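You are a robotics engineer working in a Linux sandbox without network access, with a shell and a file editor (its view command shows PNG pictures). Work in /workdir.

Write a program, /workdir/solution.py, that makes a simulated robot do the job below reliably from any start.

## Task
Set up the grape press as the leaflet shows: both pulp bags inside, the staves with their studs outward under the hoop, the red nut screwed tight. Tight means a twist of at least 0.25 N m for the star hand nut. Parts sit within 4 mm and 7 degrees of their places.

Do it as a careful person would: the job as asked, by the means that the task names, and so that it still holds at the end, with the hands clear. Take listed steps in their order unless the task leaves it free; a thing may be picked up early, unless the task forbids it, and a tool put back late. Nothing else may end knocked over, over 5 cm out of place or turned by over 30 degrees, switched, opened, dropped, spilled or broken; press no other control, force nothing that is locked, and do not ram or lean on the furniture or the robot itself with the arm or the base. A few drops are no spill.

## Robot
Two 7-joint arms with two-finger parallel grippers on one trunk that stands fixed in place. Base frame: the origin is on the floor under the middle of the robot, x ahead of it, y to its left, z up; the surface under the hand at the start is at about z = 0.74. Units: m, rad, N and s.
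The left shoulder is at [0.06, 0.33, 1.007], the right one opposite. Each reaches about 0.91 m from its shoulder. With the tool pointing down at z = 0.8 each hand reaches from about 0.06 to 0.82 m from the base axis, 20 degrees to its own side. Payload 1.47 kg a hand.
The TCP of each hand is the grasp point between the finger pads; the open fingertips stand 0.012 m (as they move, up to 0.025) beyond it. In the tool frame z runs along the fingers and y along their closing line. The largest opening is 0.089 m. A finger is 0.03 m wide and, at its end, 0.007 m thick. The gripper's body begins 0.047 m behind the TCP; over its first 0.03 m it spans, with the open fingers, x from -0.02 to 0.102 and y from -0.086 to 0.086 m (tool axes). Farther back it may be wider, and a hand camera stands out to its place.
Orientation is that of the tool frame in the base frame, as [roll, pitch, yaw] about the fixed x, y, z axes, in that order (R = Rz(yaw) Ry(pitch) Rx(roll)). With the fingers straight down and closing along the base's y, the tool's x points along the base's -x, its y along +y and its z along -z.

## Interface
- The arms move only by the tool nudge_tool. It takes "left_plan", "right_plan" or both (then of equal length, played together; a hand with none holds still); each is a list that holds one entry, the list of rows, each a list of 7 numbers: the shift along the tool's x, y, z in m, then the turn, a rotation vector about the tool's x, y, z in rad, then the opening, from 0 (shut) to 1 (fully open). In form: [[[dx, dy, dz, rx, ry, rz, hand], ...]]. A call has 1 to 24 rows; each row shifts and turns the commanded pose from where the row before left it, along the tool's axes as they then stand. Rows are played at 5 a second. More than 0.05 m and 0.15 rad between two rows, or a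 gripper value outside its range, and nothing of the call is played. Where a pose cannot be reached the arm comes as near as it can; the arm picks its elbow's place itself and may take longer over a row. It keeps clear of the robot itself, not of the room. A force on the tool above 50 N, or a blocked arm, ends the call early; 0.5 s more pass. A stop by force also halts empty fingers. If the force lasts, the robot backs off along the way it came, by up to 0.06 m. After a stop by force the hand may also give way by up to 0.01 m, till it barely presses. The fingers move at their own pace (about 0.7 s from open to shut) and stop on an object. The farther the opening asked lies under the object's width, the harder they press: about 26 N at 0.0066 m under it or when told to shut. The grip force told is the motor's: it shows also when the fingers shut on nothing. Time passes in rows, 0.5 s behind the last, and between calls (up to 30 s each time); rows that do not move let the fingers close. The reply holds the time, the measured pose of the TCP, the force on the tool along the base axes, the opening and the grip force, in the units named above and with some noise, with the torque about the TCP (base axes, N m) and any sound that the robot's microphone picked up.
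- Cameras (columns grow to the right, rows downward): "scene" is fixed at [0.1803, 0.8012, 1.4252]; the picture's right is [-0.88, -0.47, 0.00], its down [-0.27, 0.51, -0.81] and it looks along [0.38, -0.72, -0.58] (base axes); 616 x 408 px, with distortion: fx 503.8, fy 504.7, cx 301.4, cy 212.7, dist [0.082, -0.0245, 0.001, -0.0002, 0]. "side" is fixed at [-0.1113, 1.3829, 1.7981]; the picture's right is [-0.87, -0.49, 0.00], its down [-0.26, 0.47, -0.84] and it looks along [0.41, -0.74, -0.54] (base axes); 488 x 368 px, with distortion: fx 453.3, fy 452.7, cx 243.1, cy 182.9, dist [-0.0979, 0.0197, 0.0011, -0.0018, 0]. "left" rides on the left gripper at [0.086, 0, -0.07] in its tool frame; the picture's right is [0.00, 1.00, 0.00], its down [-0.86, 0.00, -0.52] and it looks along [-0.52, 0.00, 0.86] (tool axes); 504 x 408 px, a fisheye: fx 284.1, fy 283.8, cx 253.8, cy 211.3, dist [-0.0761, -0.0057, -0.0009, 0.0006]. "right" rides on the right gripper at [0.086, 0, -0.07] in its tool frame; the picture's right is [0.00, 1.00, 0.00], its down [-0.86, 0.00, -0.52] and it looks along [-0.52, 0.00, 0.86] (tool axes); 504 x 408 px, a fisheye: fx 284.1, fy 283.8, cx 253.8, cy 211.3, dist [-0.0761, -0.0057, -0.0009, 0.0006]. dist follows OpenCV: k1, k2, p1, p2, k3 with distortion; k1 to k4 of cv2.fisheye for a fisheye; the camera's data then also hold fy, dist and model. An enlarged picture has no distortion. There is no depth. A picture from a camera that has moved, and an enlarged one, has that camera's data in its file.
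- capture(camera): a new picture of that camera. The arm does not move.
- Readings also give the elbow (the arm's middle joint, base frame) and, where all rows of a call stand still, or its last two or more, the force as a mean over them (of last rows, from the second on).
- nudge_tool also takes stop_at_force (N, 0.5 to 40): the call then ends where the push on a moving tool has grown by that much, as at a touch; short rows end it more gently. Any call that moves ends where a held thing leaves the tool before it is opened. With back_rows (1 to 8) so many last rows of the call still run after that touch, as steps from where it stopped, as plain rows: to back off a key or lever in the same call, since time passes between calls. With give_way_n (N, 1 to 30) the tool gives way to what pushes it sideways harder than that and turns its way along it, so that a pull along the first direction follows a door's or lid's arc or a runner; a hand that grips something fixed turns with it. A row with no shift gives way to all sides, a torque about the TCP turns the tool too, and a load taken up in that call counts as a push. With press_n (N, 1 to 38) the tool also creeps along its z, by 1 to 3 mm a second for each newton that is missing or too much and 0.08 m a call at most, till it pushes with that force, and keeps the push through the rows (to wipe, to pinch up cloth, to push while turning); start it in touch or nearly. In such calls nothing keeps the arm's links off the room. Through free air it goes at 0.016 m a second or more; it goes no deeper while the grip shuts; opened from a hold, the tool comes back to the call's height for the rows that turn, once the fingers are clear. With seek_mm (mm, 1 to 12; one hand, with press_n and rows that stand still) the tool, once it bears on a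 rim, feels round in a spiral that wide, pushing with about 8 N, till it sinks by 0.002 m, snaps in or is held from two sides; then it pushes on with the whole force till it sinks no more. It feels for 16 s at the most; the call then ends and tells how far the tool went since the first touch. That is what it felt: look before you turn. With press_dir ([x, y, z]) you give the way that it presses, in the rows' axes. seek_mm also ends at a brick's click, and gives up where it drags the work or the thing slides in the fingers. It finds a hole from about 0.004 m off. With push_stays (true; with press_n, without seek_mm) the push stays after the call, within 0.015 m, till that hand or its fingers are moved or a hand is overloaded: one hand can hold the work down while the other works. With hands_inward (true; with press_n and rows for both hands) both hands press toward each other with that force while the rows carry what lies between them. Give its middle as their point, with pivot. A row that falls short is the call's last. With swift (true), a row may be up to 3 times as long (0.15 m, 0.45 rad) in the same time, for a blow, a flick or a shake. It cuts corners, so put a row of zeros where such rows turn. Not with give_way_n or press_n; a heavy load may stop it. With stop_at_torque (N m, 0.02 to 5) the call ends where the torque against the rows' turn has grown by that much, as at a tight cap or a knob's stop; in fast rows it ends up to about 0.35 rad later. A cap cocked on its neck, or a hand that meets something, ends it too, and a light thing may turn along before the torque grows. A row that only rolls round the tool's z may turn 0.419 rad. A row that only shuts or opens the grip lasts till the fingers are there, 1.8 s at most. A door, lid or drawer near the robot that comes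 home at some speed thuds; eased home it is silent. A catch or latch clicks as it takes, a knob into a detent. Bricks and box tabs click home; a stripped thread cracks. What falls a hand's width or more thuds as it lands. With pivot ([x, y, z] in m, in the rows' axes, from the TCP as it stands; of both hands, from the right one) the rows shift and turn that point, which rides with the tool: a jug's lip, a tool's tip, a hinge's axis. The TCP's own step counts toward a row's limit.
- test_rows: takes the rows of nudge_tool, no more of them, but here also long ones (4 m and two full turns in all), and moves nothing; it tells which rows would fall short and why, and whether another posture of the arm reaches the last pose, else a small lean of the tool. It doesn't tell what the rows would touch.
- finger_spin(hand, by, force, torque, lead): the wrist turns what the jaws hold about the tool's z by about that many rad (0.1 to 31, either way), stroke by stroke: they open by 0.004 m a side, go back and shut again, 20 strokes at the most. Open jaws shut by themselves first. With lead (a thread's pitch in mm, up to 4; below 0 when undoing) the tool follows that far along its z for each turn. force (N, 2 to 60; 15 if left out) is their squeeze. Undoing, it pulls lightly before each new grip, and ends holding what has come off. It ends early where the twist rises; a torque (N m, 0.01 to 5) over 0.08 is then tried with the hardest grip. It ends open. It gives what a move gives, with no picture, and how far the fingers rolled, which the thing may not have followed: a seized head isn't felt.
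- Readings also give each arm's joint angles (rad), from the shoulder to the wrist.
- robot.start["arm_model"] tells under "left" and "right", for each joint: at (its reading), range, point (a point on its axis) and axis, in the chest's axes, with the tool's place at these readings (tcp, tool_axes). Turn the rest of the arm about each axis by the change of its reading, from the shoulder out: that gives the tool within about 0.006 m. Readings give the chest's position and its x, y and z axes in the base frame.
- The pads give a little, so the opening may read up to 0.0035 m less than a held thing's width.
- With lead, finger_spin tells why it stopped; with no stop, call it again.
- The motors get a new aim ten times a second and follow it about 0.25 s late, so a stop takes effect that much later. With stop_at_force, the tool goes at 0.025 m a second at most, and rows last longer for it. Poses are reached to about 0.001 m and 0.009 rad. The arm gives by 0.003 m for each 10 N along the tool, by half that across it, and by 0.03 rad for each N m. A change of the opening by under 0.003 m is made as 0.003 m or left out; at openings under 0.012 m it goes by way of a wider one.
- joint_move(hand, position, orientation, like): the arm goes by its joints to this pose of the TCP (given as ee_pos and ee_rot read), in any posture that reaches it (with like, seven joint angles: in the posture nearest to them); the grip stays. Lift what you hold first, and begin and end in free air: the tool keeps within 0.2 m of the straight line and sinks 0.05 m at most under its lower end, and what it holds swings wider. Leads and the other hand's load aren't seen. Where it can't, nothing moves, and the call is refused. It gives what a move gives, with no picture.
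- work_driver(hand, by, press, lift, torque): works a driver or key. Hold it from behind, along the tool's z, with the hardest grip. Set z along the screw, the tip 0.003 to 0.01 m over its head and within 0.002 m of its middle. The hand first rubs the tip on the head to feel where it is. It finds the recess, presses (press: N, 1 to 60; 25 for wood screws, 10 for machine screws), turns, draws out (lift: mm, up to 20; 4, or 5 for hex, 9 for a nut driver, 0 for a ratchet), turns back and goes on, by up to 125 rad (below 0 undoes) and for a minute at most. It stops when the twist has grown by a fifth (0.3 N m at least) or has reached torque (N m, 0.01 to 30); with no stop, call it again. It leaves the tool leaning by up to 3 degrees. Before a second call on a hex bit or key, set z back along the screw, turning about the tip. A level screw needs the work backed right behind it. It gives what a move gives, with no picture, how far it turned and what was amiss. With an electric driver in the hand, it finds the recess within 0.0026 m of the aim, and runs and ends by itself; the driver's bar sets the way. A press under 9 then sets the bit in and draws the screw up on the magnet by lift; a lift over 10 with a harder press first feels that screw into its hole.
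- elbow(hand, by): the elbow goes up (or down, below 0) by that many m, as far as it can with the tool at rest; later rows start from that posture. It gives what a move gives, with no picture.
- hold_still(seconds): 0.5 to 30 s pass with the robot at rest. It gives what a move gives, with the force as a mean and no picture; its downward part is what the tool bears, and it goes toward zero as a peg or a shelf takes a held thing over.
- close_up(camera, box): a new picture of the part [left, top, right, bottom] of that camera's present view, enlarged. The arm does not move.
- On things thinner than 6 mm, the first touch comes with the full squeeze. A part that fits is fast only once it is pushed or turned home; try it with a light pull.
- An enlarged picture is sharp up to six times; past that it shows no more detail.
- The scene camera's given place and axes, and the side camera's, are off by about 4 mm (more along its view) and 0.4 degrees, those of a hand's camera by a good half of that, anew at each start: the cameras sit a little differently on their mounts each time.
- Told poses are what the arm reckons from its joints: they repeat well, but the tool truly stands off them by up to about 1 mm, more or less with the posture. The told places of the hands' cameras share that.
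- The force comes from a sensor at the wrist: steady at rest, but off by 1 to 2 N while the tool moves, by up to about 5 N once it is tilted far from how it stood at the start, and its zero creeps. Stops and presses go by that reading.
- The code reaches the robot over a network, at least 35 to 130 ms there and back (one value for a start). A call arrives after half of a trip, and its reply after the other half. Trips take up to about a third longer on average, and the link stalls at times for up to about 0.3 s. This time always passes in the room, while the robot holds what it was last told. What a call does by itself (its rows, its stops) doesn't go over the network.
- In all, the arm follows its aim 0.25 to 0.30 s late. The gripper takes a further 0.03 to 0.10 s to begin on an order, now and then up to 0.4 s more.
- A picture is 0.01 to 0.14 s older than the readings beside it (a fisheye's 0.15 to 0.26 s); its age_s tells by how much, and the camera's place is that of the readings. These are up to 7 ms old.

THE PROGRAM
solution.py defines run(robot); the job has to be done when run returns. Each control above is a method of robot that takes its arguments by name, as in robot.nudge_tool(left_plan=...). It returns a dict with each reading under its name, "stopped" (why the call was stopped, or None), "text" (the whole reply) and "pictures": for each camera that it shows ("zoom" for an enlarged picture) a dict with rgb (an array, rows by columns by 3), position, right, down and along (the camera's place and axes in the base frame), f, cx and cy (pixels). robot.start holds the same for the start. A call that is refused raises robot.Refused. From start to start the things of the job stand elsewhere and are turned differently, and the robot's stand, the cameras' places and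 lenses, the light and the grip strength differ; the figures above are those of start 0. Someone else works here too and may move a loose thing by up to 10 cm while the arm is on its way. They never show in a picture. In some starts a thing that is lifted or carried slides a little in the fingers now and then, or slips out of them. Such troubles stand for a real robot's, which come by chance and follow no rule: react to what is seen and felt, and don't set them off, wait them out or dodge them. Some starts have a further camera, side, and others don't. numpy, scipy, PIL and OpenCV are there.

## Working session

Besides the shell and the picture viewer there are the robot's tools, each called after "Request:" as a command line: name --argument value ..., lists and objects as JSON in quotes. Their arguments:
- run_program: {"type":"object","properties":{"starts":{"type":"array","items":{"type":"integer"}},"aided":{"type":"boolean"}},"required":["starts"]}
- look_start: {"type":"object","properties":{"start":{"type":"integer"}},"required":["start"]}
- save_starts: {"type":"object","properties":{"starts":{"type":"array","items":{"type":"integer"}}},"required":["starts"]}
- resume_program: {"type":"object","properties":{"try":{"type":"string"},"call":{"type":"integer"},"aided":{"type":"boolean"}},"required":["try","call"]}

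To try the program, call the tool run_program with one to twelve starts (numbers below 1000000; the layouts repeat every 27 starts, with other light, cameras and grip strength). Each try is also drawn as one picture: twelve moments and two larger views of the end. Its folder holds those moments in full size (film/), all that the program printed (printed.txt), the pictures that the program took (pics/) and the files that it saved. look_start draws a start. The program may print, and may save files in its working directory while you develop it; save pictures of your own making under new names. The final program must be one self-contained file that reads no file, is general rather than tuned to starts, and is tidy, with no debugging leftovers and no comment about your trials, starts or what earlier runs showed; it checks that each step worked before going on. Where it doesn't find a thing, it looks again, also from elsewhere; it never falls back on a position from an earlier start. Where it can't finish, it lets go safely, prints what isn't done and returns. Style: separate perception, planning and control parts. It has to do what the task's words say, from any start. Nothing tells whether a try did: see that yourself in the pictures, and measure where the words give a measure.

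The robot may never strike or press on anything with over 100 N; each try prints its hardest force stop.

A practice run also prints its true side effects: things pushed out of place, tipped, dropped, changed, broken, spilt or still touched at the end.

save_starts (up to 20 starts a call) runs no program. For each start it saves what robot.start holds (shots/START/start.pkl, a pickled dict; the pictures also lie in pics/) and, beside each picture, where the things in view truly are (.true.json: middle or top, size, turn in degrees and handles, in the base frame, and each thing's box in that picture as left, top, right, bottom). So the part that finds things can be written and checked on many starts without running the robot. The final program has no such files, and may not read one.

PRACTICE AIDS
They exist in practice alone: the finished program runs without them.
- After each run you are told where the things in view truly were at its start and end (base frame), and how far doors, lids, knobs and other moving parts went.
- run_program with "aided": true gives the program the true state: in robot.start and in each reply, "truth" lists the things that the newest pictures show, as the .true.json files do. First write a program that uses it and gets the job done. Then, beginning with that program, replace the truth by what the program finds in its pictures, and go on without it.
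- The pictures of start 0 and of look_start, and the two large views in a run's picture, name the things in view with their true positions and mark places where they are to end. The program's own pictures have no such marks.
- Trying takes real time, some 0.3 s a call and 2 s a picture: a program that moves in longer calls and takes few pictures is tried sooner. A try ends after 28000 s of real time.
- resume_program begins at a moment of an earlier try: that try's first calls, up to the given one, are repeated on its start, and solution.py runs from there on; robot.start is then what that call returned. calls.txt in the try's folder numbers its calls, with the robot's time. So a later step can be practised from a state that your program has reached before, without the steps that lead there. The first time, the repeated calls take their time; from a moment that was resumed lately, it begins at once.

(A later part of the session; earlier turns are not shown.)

```bash
cd /workdir && wc -l src/*.py && ls
```

```text
   157 src/a_base.py
   139 src/b_kit.py
   356 src/c_see.py
    30 src/d_see2.py
   149 src/d_see2a.py
    62 src/d_see2b.py
   229 src/d_see3.py
   139 src/e_plan.py
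   446 src/f_plan2.py
   202 src/g_control.py
   535 src/h_job.py
    16 src/z_main.py
  2460 total
__pycache__
build.sh
dev
mk.sh
pics
runs
shots
solution.py
src
src_bak6
src_bak7
src_bak8
start0
v
```

```bash
cd /workdir && cat src/h_job.py src/z_main.py
```

```text
# ======================================================================================
# The job
# ======================================================================================

ORDER = ("bag", "stave", "hoop", "plate", "washer", "nut")
MOST_TAKES, MOST_SETBACKS = 14, 6


def survey_pose(hand):
    return tool_pose((0.56, 0.27 * SIDE[hand], 1.10), 0.0, 31 * DEG)


def rest_pose(hand):
    return tool_pose((0.40, 0.46 * SIDE[hand], 1.03), 0.25 * SIDE[hand], 10 * DEG)


class Job:
    def __init__(self, robot):
        self.link = Link(robot)
        self.arms = {hand: Arm(self.link, hand) for hand in HANDS}
        self.press = None
        self.parts = []
        self.filled = set()  # the sockets that hold a stave, by their azimuths

    def log(self, *words):  # dbg
        print(f"[{self.link.readings['time_s']:.0f}s #{self.link.robot.count}]", *words)  # dbg

    def solids(self, *without):
        """Everything on the table, but for some parts or named fixtures."""
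        fixed = [s.at(self.press) for name, solids in FIXTURES.items() if name not in without for s in solids]
        return fixed + [s for part in self.parts if part not in without for s in part.solids()]

    def loose(self, kind):
        return [part for part in self.parts if part.kind == kind and not part.is_placed]

    def use(self, hand):
        """The arm, with the other one out of its way."""
        other = self.arms[other_hand(hand)]
        if norm((other.aim - rest_pose(other.name))[:3, 3]) > 0.02:
            other.travel(rest_pose(other.name))
        return self.arms[hand]

    # ------------------------------------------------------------------ looking round

    def wide_views(self):
        """A look over the whole table with each hand."""
        for arm in self.arms.values():
            arm.open_to(FULL_GAP)
            arm.move_by(max(1.06 - arm.aim[2, 3], 0) * UP)
            arm.swing_to(survey_pose(arm.name))
        return [arm.glance() for arm in self.arms.values()]

    def survey(self):
        """Finds the press and the loose parts, and tells each hand's camera how it sits."""
        for arm, view in zip(self.arms.values(), self.wide_views()):
            arm.cast = colour_cast(view)
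        views = [arm.glance() for arm in self.arms.values()]
        self.press = find_press(views)
        if self.press is None:
            raise Trouble("the press is not in sight")
        self.parts += [Part("stave", self.press @ shift(x, y, 0) @ spin(z=np.pi)) for x in RACK_X for y in RACK_Y]
        seen = {hand: self.calibrate(self.use(hand)) for hand in reversed(HANDS)}
        for stave in self.loose("stave"):
            stave.pose = seen["left"] @ inverse(self.press) @ stave.pose
        self.press = seen["left"]
        self.arms["right"].bias = seen["right"] @ inverse(self.press)
        for kind in ("bag", "bag", "hoop", "plate", "washer", "nut"):
            part = Part(kind, shift(z=-1))
            part.pose = next(iter(self.candidates(views, part)), part.pose)
            self.parts.append(part)
            self.log("spotted", kind, place(inverse(self.press), part.pose[:3, 3]).round(3))  # dbg

    def calibrate(self, arm):
        """Gives the press frame as this arm finds it."""
        target, views = place(self.press, PAN_HEIGHT * UP), []
        for twist, pitch in np.array([(-70, 10), (0, 30), (70, 10)]) * DEG:
            arm.travel(view_pose(arm.name, target, 0.27, self.solids(), twist * SIDE[arm.name], pitch), rest=True)
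            views.append(arm.zoom(place(self.press, CORNERS["pan"]), 0.025))
        press, arm.mount_error, share = calibrate(views, self.press)
        self.log("calibrated", arm.name, press[:3, 3].round(4), round(bearing(press[:, 0]) / DEG, 2), round(share, 2))  # dbg
        if share < 0.3:
            raise Trouble("the pan does not show clearly")
        return press

    def lookalikes(self, part, margin=0.0):
        """What a picture could pass off for the part."""
        solids = list(FIXTURES["leaflet"])
        if margin or part.kind == "nut":
            solids.append(cylinder(PAN_RADIUS + margin, 0, PAN_HEIGHT))
        if part.kind == "nut" and self.filled and not margin:
            solids.append(Screen(BASKET.pose, BASKET.half, True))
        return [s.at(self.press) for s in solids]

    def candidates(self, views, part, refuted=()):
        """Where wide views suggest that the part lies, but for the points where it was sought in vain.
        One that has fallen may lie on the press, too."""
        poses = rough_poses(views, part.kind, self.press, self.lookalikes(part, 0.025), [])
        if part.is_disturbed:
            supports = [s.at(self.press) for s in FIXTURES["pan"]] + [s for p in self.parts if p.is_placed for s in p.solids()]
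            on_press = rough_poses(views, part.kind, self.press, self.lookalikes(part), supports)
            poses = on_press + [pose for pose in poses if all(norm((pose - other)[:3, 3]) > 0.03 for other in on_press)]
        twins = [other.middle() for other in self.parts if other.kind == part.kind and other is not part]
        return [pose for pose in poses if all(norm((pose[:3, 3] - twin)[:2]) > 0.04 for twin in twins)
                and all(norm((pose[:3, 3] - point)[:2]) > 0.02 for point in refuted)]

    def inspect(self, part, refuted):
        """Looks closely, from two sides, for a part about where it is expected; tells whether it is there."""
        arm, views = self.use(nearer_hand(part.middle())), []
        arm.open_to(FULL_GAP)
        stands = [view_pose(arm.name, part.middle(), 0.27, self.solids(), sideways=side) for side in degrees(-18, 18)]
        for stand in sorted(stands, key=lambda pose: norm(pose[:3, 3] - arm.aim[:3, 3])):
            arm.travel(stand, rest=True)
            if not views:
                near = [(norm((pose[:3, 3] - part.middle())[:2]), pose) for pose in self.candidates([arm.glance()], part, refuted)]
                distance, pose = min(near, key=lambda one: one[0], default=(np.inf, None))
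                if distance < 0.14 and (distance > 0.012 or part.is_disturbed):
                    self.log("  elsewhere", part.kind, round(distance, 3), pose[:3, 3].round(3))  # dbg
                    part.pose = pose
                elif any(norm(part.middle() - point) < 0.02 for point in refuted):
                    return False
            views.append(arm.zoom(part.middle()[None], part.radius() + 0.025))
        pose = recognise(views, part, self.press, self.lookalikes(part), self.solids(part, "table", "board"))
        if pose is not None:
            part.pose, part.is_disturbed = pose, False
            if part.kind != "nut":
                part.cloth = cloth_beside(views, part, self.press)
            report(self, part)  # dbg
        return pose is not None

    def inspect_staves(self, stave, point, radius):
        """Looks from three sides at the staves round a point; tells whether the one that is sought is there."""
        hand, stands = three_stands(point, self.solids())
        arm, sketches = self.use(hand), []
        arm.open_to(FULL_GAP)
        for stand in min(stands, stands[::-1], key=lambda order: norm((order[0] - arm.aim)[:3, 3])):
            arm.travel(stand, rest=True)
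            sketches.append(Sketch(arm.zoom(point[None], radius)))
        views = [sketch.view for sketch in sketches]
        for other in self.loose("stave"):
            if other is not stave and not other.is_disturbed and all(v.shows(v.project(other.corners())).all() for v in views):
                pose = settle_stave(sketches, other.pose)
                other.pose, other.is_disturbed = (other.pose, True) if pose is None else (pose, False)
        unknown = [stave] + [other for other in self.loose("stave") if other.is_disturbed]
        bodies = self.solids(*unknown, "pan", "holders")
        middle = find_stave(sketches, bodies, self.solids(*unknown))
        if middle is not None:
            stave.pose, stave.is_disturbed = with_stud(views, middle, stave.pose, bodies), False
            self.log("found stave", stave.middle().round(4), "tilt", round(tilt_of(stave.pose) / DEG), "stud", stave.pose[:3, 0].round(2))  # dbg
            report(self, stave)  # dbg
        return middle is not None

    def locate_stave(self, stave):
        """Finds a stave that has fallen or been moved."""
        expected = stave.middle()
        for point in search_points(expected, self.press):
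            if self.inspect_staves(stave, point, 0.11):
                if norm(stave.middle() - expected) < 0.01 or self.inspect_staves(stave, stave.middle(), 0.085):
                    return
        raise Trouble("a stave is not to be found")

    def locate(self, part):
        """Finds just how a loose part lies: where it was last seen, or else anywhere on the table."""
        if part.kind == "stave":
            if part.is_disturbed or tilt_of(part.pose) > 15 * DEG:
                self.locate_stave(part)
            return
        refuted = []
        for part.pose in self.likely_places(part, refuted):
            if self.inspect(part, refuted) or self.inspect(part, refuted):
                return
            refuted.append(part.middle())
            part.is_disturbed = True
        raise Trouble(f"the {part.kind} is not to be found")

    def likely_places(self, part, refuted):
        """Where to look for a part, one pose after another: under where it was last seen, wherever wide views
        suggest, and round the press, which may hide it."""
        if part.pose[2, 3] > 0:
            yield from 2 * [sunk(part, self.solids(part))]
        yield from self.candidates(self.wide_views(), part, refuted)[:3]
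        for point in [SPINDLE_TOP * UP, *circle(PAN_RADIUS + 0.04, 0, 4)]:
            yield sunk(Part(part.kind, self.press @ shift(*point)), self.solids(part, "spindle"))

    # --------------------------------------------------------------- taking and leaving

    def fetch(self, part, goals):
        """Takes up a part so that it can go to one of the goals, by way of a handier spot if need be.
        Gives the arm and its goal."""
        for _ in range(MOST_TAKES):
            self.locate(part)
            for stave in self.loose("stave"):
                if stave.is_disturbed:
                    self.locate(stave)
            way = plan_exact(part, goals, self.solids(part))
            if way is None:
                self.restage(part, goals)
            elif self.take(part, way):
                return self.arms[way.hand], self.arms[way.hand].bias @ way.goal
        raise Trouble(f"the {part.kind} does not stay in the fingers")

    def restage(self, part, goals):
        """Moves a part that cannot go straight to a goal to a handier spot; or a stave that is in the way of that."""
        way = self.first_move(part, goals, plan_staging) or self.first_move(part, goals, plan_push)
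        if way is None:
            raise Trouble(f"the {part.kind} lies where no hand can take it")
        part, way = way
        if way.track:
            self.push(part, way)
        elif self.take(part, way):
            if way.taker:
                self.hand_over(self.arms[way.hand], way.goal, *way.taker)
                self.put_away(goals)
            else:
                self.put_down(self.arms[way.hand], way.goal)

    def first_move(self, part, goals, planner):
        """The part and the way that a planner finds for it, or else a stave that bars that way and
        how to set it aside; or None."""
        near = sorted((s for s in self.loose("stave") if s is not part), key=lambda s: clearance(s.corners(), part.solids(), 1))
        for count in (0, 1, 2, 4, 7):
            way = planner(part, self.press, goals, self.solids(part, *near[:count]))
            if way is not None and count == 0:
                return part, way
            if way is not None:
                tools = way.track or [part.pose @ way.grasp.taking]
                for stave in sorted(near[:count], key=lambda s: min(room(t, way.grasp.gap, s.solids(), (0, APPROACH)) for t in tools)):
                    aside = plan_staging(stave, self.press, [], self.solids(stave))
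                    if aside is not None:
                        return stave, aside
        return None

    def push(self, part, way):
        """Slides or turns a part with shut fingers."""
        arm, start = self.use(way.hand), way.track[0]
        self.log("push", part.kind, way.hand, [t[:3, 3].round(3) for t in (start, way.track[-1])], "lean", round(np.arccos(min(-start[2, 2], 1)) / DEG))  # dbg
        arm.open_to(0)
        arm.travel(within_reach(arm.name, moved(start, 0.04 * UP), 0.004))
        if not arm.move(start, stop_at_force=4):
            arm.play(way.track[1:], stop_at_force=7)
            part.pose = way.goal
            arm.move_by(0.006 * unit((way.track[-2] - way.track[-1])[:3, 3]))
        arm.move(within_reach(arm.name, moved(arm.aim, 0.05 * UP), 0.004))
        part.is_disturbed = True

    def hand_over(self, giver, meeting, grasp, tool):
        """Lets the other hand take the bag that one holds; where that fails, the first one keeps it."""
        taker, bag = self.arms[other_hand(giver.name)], giver.held
        giver.travel(meeting @ giver.grasp)
        taker.open_to(grasp.gap)
        taker.travel(tool @ shift(z=-2 * APPROACH), rest=True)
        bag.pose = meeting
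        views = [arm.zoom(bag.corners(), 0.02) for arm in (giver, taker)]
        tool = see_offered(views, bag, self.press, giver.solids() + taker.solids()) @ inverse(meeting) @ tool
        taker.move(tool @ shift(z=-APPROACH))
        if self.close_on(taker, bag, grasp, tool):
            self.link.call("capture", camera="scene")  # dbg
            giver.release(0.016)
            giver.move(giver.aim @ shift(z=-2 * APPROACH))
            self.use(taker.name)
        else:
            taker.glance()  # dbg
            taker.move(taker.aim @ shift(z=-2 * APPROACH))
            self.use(giver.name)

    def is_there(self, arm, part, spread=(0.003, 0.003, 0, 0, 0, 0.03)):
        """Looks whether a part stands within 4 mm of where it is believed to."""
        pose = look_again(arm.zoom(part.corners(), 0.015), part, shift(*part.middle()), spread,
                          self.solids(part, "table", "board", "pan") + arm.solids(), WORST_GLIMPSE)
        return pose is not None and norm(Part(part.kind, pose).middle() - part.middle()) < 0.004

    def is_as_believed(self, arm, stave):
        """Looks whether a standing stave stands as it is believed to, and notes how it does."""
        sketch, believed = Sketch(arm.zoom(stave.corners(), 0.015)), stave.pose
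        pose = settle_stave([sketch], believed)
        if pose is believed:
            stave.pose = with_stud([sketch.view], pose @ shift(z=STAVE_HEIGHT / 2), pose, [])
        else:
            stave.is_disturbed = True
        return np.allclose(stave.pose, believed) and not stave.is_disturbed

    def take(self, part, way):
        """Grips a part and lifts it; tells whether that worked."""
        arm, grasp = self.use(way.hand), way.grasp
        tool = part.pose @ grasp.taking
        self.log("take", part.kind, way.hand, "cost", round(way.cost, 1), "w", grasp.width, round(grasp.gap, 3), "roll", round(roll_of(grasp) / DEG), "lean", [round(np.arccos(min(-t[2, 2], 1)) / DEG) for t in (tool, way.goal @ grasp.holding)], "to", way.goal[:3, 3].round(3), round(tilt_of(way.goal) / DEG))  # dbg
        arm.open_to(grasp.gap)
        before = within_reach(arm.name, tool @ shift(z=-APPROACH), 0.004)
        arm.travel(before, rest=True)
        if part.kind != "stave" and not self.is_there(arm, part):
            return False
        if part.kind == "stave" and grasp.holding[2, 2] < -0.8 and not self.is_as_believed(arm, part):
            part.missed_from.append(tool)
            return False
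        if self.close_on(arm, part, grasp, tool):
            arm.move(within_reach(arm.name, moved(arm.aim, 0.03 * UP), 0.004))
            return True
        part.is_disturbed = True
        part.missed_from.append(tool)
        arm.move(before)
        return False

    @staticmethod
    def close_on(arm, part, grasp, tool):
        """Goes the last stretch to a part and grips it; tells whether the fingers hold it."""
        arm.move(tool, stop_at_force=5)
        if norm((arm.pose - tool)[:3, 3]) < 0.004:
            holding, play = grasp.holding.copy(), min(0.008, 0.4 * grasp.width)
            holding[:3, 3] += holding[:3, :3] @ ((inverse(tool) @ arm.pose)[:3, 3] * (1, 0, 1))
            more = 0.0015 if snag(part.cloth, tool, grasp.gap) else play + 0.03 * np.sin(roll_of(grasp))
            if arm.grip(part, holding, grasp.width - play, grasp.width + more):
                return True
            arm.set_gap(grasp.gap)
        print("   missed", ((arm.pose - tool)[:3, 3] * 1000).round(1), arm.force)  # dbg
        return False

    def put_down(self, arm, spot):
        """Sets what the hand holds on the table."""
        arm.travel(within_reach(arm.name, moved(spot, 0.015 * UP) @ arm.grasp, 0.004), rest=True)
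        arm.move(moved(spot, -0.012 * UP) @ arm.grasp, step=0.002, stop_at_force=2.5)
        self.log("put down", place(inverse(spot), arm.held_pose()[:3, 3]).round(4), arm.force)  # dbg
        self.leave(arm, 0.02)

    @staticmethod
    def leave(arm, wider):
        arm.release(wider)
        arm.move(within_reach(arm.name, arm.aim @ shift(z=-APPROACH), 0.004))

    def leave_on(self, arm, seat, wider):
        """Lets go of a part in its seat, and looks whether it stays there."""
        part = arm.held
        self.leave(arm, wider)
        part.pose = seat
        if not self.is_there(arm, part):
            raise Setback(f"the {part.kind} is not seen in its place")
        part.is_placed = True

    def see_held(self, arm):
        """Looks whether what the hand holds has slid in the fingers."""
        part = arm.held
        part.pose = arm.held_pose()
        view = arm.zoom(part.corners(), 0.012)
        pose = look_again(view, part, arm.pose, [0.003, 0, 0.003, 0, 0.04, 0],
                          arm.solids() + self.solids(part, "table", "board", "pan"), WORST_MISFIT[part.kind])
        if pose is not None:
            part.pose, arm.grasp = pose, inverse(pose) @ arm.pose

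    def lower(self, arm, goal, play):
        """Lowers what the hand holds onto its goal, feeling round for the way if it rests more than
        `play` above. Gives how far above it ends."""
        foot = inverse(arm.grasp)[:3, 3]
        arm.centre(foot, goal[:3, 3])
        for attempt in range(2):
            if attempt:
                self.wiggle(arm, 0.003)
            arm.move_by((goal[2, 3] - 0.003 - place(arm.pose, foot)[2]) * UP, step=0.002, stop_at_force=3)
            self.log("  lowered", ((place(arm.pose, foot) - goal[:3, 3]) * 1000).round(1), arm.force, arm.read("moment"))  # dbg
            above = place(arm.pose, foot)[2] - goal[2, 3]
            if above <= play or arm.held.kind == "hoop":
                break
        return above

    # --------------------------------------------------------------------------- bags

    def set_bag(self):
        bag = self.loose("bag")[0]
        taken = [other.pose for other in self.parts if other.kind == "bag" and other.is_placed]
        arm, pocket = self.fetch(bag, seats("bag", self.press, taken))
        arm.travel(within_reach(arm.name, pocket @ shift(0.014, 0, 0.028) @ arm.grasp, 0.004), rest=True)
        arm.zoom(place(arm.held_pose(), CORNERS["bag"]), 0.012)  # dbg
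        arm.move(pocket @ shift(0, 0, 0.020) @ arm.grasp, stop_at_force=4)
        if self.lower(arm, pocket, 0.008) > 0.008:
            arm.move(moved(arm.aim, 0.012 * UP + 0.014 * pocket[:3, 0]))
            raise Setback("a bag does not go into the pan")
        self.leave_on(arm, pocket, 0.004)

    # ------------------------------------------------------------------------- staves

    def set_stave(self):
        """Sets one more stave, in the leaflet's order."""
        steps = [[azimuth for azimuth in step if azimuth not in self.filled] for step in SOCKET_STEPS]
        waiting = [socket_pose(self.press, azimuth) for step in steps for azimuth in step]
        stave, number = next_stave(self.loose("stave"), waiting, len(steps[0] or steps[1]))
        self.log("stave for", (steps[0] + steps[1])[number])  # dbg
        arm, entry = self.fetch(stave, [waiting[number]])
        self.seat_stave(arm, inverse(arm.bias) @ entry)
        stave.is_placed = True
        self.filled.add((steps[0] + steps[1])[number])
        checkpoint(self, f"stave {len(self.filled)}")  # dbg

    def aim_stave(self, arm, entry):
        """Looks at the stave's foot and the socket together; gives the socket's mouth as seen."""
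        stave = arm.held
        view = arm.zoom(np.vstack([place(arm.held_pose(), [[0, 0, 0], [0, 0, 0.05]]), entry[:3, 3]]), 0.028)
        others = self.solids(stave, "pan", "board", "table")
        stave.pose, stave_share = see_held_stave(view, arm.held_pose(), others)
        press, pan_share = see_pan(view, arm.bias @ self.press, others + stave.solids() + arm.solids())
        self.log("seen stave", ((inverse(arm.held_pose()) @ stave.pose)[:3, 3] * 1000).round(1), (turn_of(inverse(arm.held_pose()) @ stave.pose) * 1000).round(), round(stave_share, 2), "pan", ((press - self.press)[:2, 3] * 1000).round(1), round(pan_share, 2))  # dbg
        if stave_share > 0.4:
            arm.grasp = inverse(stave.pose) @ arm.pose
        return (press @ inverse(self.press) if pan_share > 0.3 else arm.bias) @ entry

    def seat_stave(self, arm, entry):
        """Sets the stave in the hand into the socket with this mouth."""
        def depth():
            return mouth[2, 3] - arm.held_pose()[2, 3]

        for attempt in range(4):
            look = within_reach(arm.name, look_pose(entry, arm.grasp), 0.004)
            if attempt:
                arm.play([moved(arm.aim, 0.012 * UP), look], rest=True)
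            else:
                arm.travel(look, rest=True)
            mouth = self.aim_stave(arm, entry)
            arm.play([moved(mouth, 0.011 * UP) @ arm.grasp, mouth @ shift(z=0.007) @ arm.grasp], rest=True)
            arm.centre(inverse(arm.grasp)[:3, 3], place(mouth, 0.007 * UP))
            arm.move_by(-0.012 * mouth[:3, 2], step=0.001, stop_at_force=3)
            self.log("probe", (place(inverse(mouth), arm.held_pose()[:3, 3]) * 1000).round(1), arm.force)  # dbg
            rim = depth()
            if rim < 0.003:
                arm.zoom(place(arm.held_pose(), [[0, 0, 0]]), 0.02)  # dbg
                self.wiggle(arm, 0.003)
                self.log("wiggle", (place(inverse(mouth), arm.held_pose()[:3, 3]) * 1000).round(1), arm.force)  # dbg
            if depth() >= min(rim + 0.003, 0.003):
                arm.move_by((depth() - SOCKET_DEPTH - 0.004) * mouth[:3, 2], step=0.002, stop_at_force=4)
                self.log("home", (place(inverse(mouth), arm.held_pose()[:3, 3]) * 1000).round(1), arm.force)  # dbg
                if depth() >= min(rim + 0.009, 0.006):
                    arm.release(0.008)
                    arm.move_by(0.025 * UP)
                    return
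            arm.grasp = shift(z=np.clip(-rim - 0.001, 0, 0.008)) @ arm.grasp
        raise Setback("a stave does not go into its socket")

    @staticmethod
    def wiggle(arm, radius):
        """Presses lightly and feels round for the hole."""
        radii = np.minimum(0.0004 * np.arange(1, 19), radius)
        spiral = [moved(arm.aim, r * spin(z=k * 60 * DEG)[:3, 0]) for k, r in enumerate(radii)]
        down = (-UP @ arm.aim[:3, :3]).tolist()
        arm.play(spiral + [arm.aim], rest=True, press_n=2.5, press_dir=down)


    # ----------------------------------------------------- hoop, plate, washer and nut

    def hover(self, arm, seat, height):
        """Brings what the hand holds over its seat, just above a height over the mat."""
        over = moved(seat, (MAT_Z + height - seat[2, 3]) * UP)
        arm.travel(within_reach(arm.name, moved(over, 0.012 * UP) @ arm.grasp, 0.004), rest=True)
        self.see_held(arm)
        arm.move(moved(over, 0.003 * UP) @ arm.grasp, step=0.01, rest=True)
        return over

    def thread_on(self, arm, seat, rim, play):
        """Lowers what the hand holds over a rim at some height, to within `play` of its seat."""
        for _ in range(2):
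            self.hover(arm, seat, rim)
            if self.lower(arm, seat, play) <= play:
                return
            arm.zoom(arm.held.corners(), 0.01)  # dbg
            arm.move_by(0.01 * UP)
        raise Setback(f"the {arm.held.kind} does not go on")

    def slip_on(self, kind):
        """Lowers the hoop over the staves, or the plate or the washer over the spindle."""
        part, = self.loose(kind)
        arm, seat = self.fetch(part, seats(part.kind, self.press, []))
        checkpoint(self, "fetched " + part.kind)  # dbg
        self.thread_on(arm, seat, PAN_FLOOR + STAVE_HEIGHT if part.kind == "hoop" else SPINDLE_TOP, 0.004)
        self.leave_on(arm, seat, 0.006)

    def screw_on(self):
        """Sets the nut on the spindle and turns it till it is tight on the washer."""
        nut, = self.loose("nut")
        arm, start = self.fetch(nut, seats("nut", self.press, []))
        checkpoint(self, "fetched nut")  # dbg
        seat = moved(start, (seat_height("nut") - SPINDLE_TOP) * UP)
        self.thread_on(arm, seat, SPINDLE_TOP, SPINDLE_TOP - seat_height("nut") - 0.003)
        checkpoint(self, "nut on top")  # dbg
        to_go, grasp = 2 * np.pi * (arm.held_pose() - seat)[2, 3] / THREAD_PITCH, arm.grasp
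        for _ in range(8):
            rolled, is_tight = arm.screw(25, 1.3 * NUT_TORQUE)
            to_go -= rolled
            self.log("screwed", rolled, is_tight, round(to_go, 1), arm.pose[:3, 3].round(4))  # dbg
            if is_tight and to_go < 3 * np.pi:
                nut.pose = moved(arm.pose @ inverse(grasp), seat[:3, 3] - (arm.pose @ inverse(grasp))[:3, 3])
                arm.move(within_reach(arm.name, moved(arm.aim, APPROACH * UP), 0.004))
                if not self.is_there(arm, nut, [0, 0, 0.003, 0, 0, 0.1]):
                    raise Trouble("the nut is tight, but is not seen down on the washer")
                nut.is_placed = True
                return
            if is_tight:
                to_go -= arm.screw(-np.pi, 5 * NUT_TORQUE)[0]
        raise Trouble("the nut does not come tight on the washer")

    # ------------------------------------------------------------------ the whole job

    def set_all(self, kind):
        """Sets all parts of a kind; after a setback the part in question is begun anew."""
        step = {"bag": self.set_bag, "stave": self.set_stave, "nut": self.screw_on}.get(kind, lambda: self.slip_on(kind))
        setbacks = 0
        while self.loose(kind):
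            try:
                self.put_away()
                if not (setbacks and self.is_in_place(self.loose(kind)[0])):
                    step()
                setbacks = 0
            except Setback as setback:
                self.log("SETBACK", setback)  # dbg
                checkpoint(self, "setback")  # dbg
                setbacks += 1
                if setbacks > MOST_SETBACKS:
                    raise

    def is_in_place(self, part):
        """Looks whether a part that was let go, or fell, has come to rest in its seat, and notes that."""
        if part.is_disturbed and part.kind not in ("stave", "nut"):
            self.locate(part)
            part.is_placed = is_seated(part, self.press)
        return part.is_placed

    def put_away(self, goals=()):
        """Sets what a hand holds on the free table, where it is handy for some goals."""
        for arm in self.arms.values():
            if arm.held is not None:
                grasp = grasp_with(0, arm.gap, arm.grasp, arm.grasp)
                spot = plan_leaving(arm.held.kind, arm.name, grasp, self.press, goals, self.solids(arm.held))
                if spot is None:
                    raise Trouble(f"there is no room to put the {arm.held.kind} down")
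                self.put_down(arm, spot)

    def withdraw(self):
        """Puts back what a hand still holds, and takes both hands away."""
        self.put_away()
        for arm in self.arms.values():
            arm.travel(rest_pose(arm.name))


def run(robot):
    job = Job(robot)
    try:
        job.survey()
        for kind in ORDER:
            job.set_all(kind)
        print("The press is set up.")
    except Exception as trouble:
        left = [kind for kind in ORDER if job.loose(kind) or not job.parts]
        print(f"Stopped: {trouble}. Not in place: {', '.join(left)}.")
    try:
        job.withdraw()
    except (Trouble, robot.Refused) as trouble:
        print(f"The hands are not clear: {trouble}.")
```

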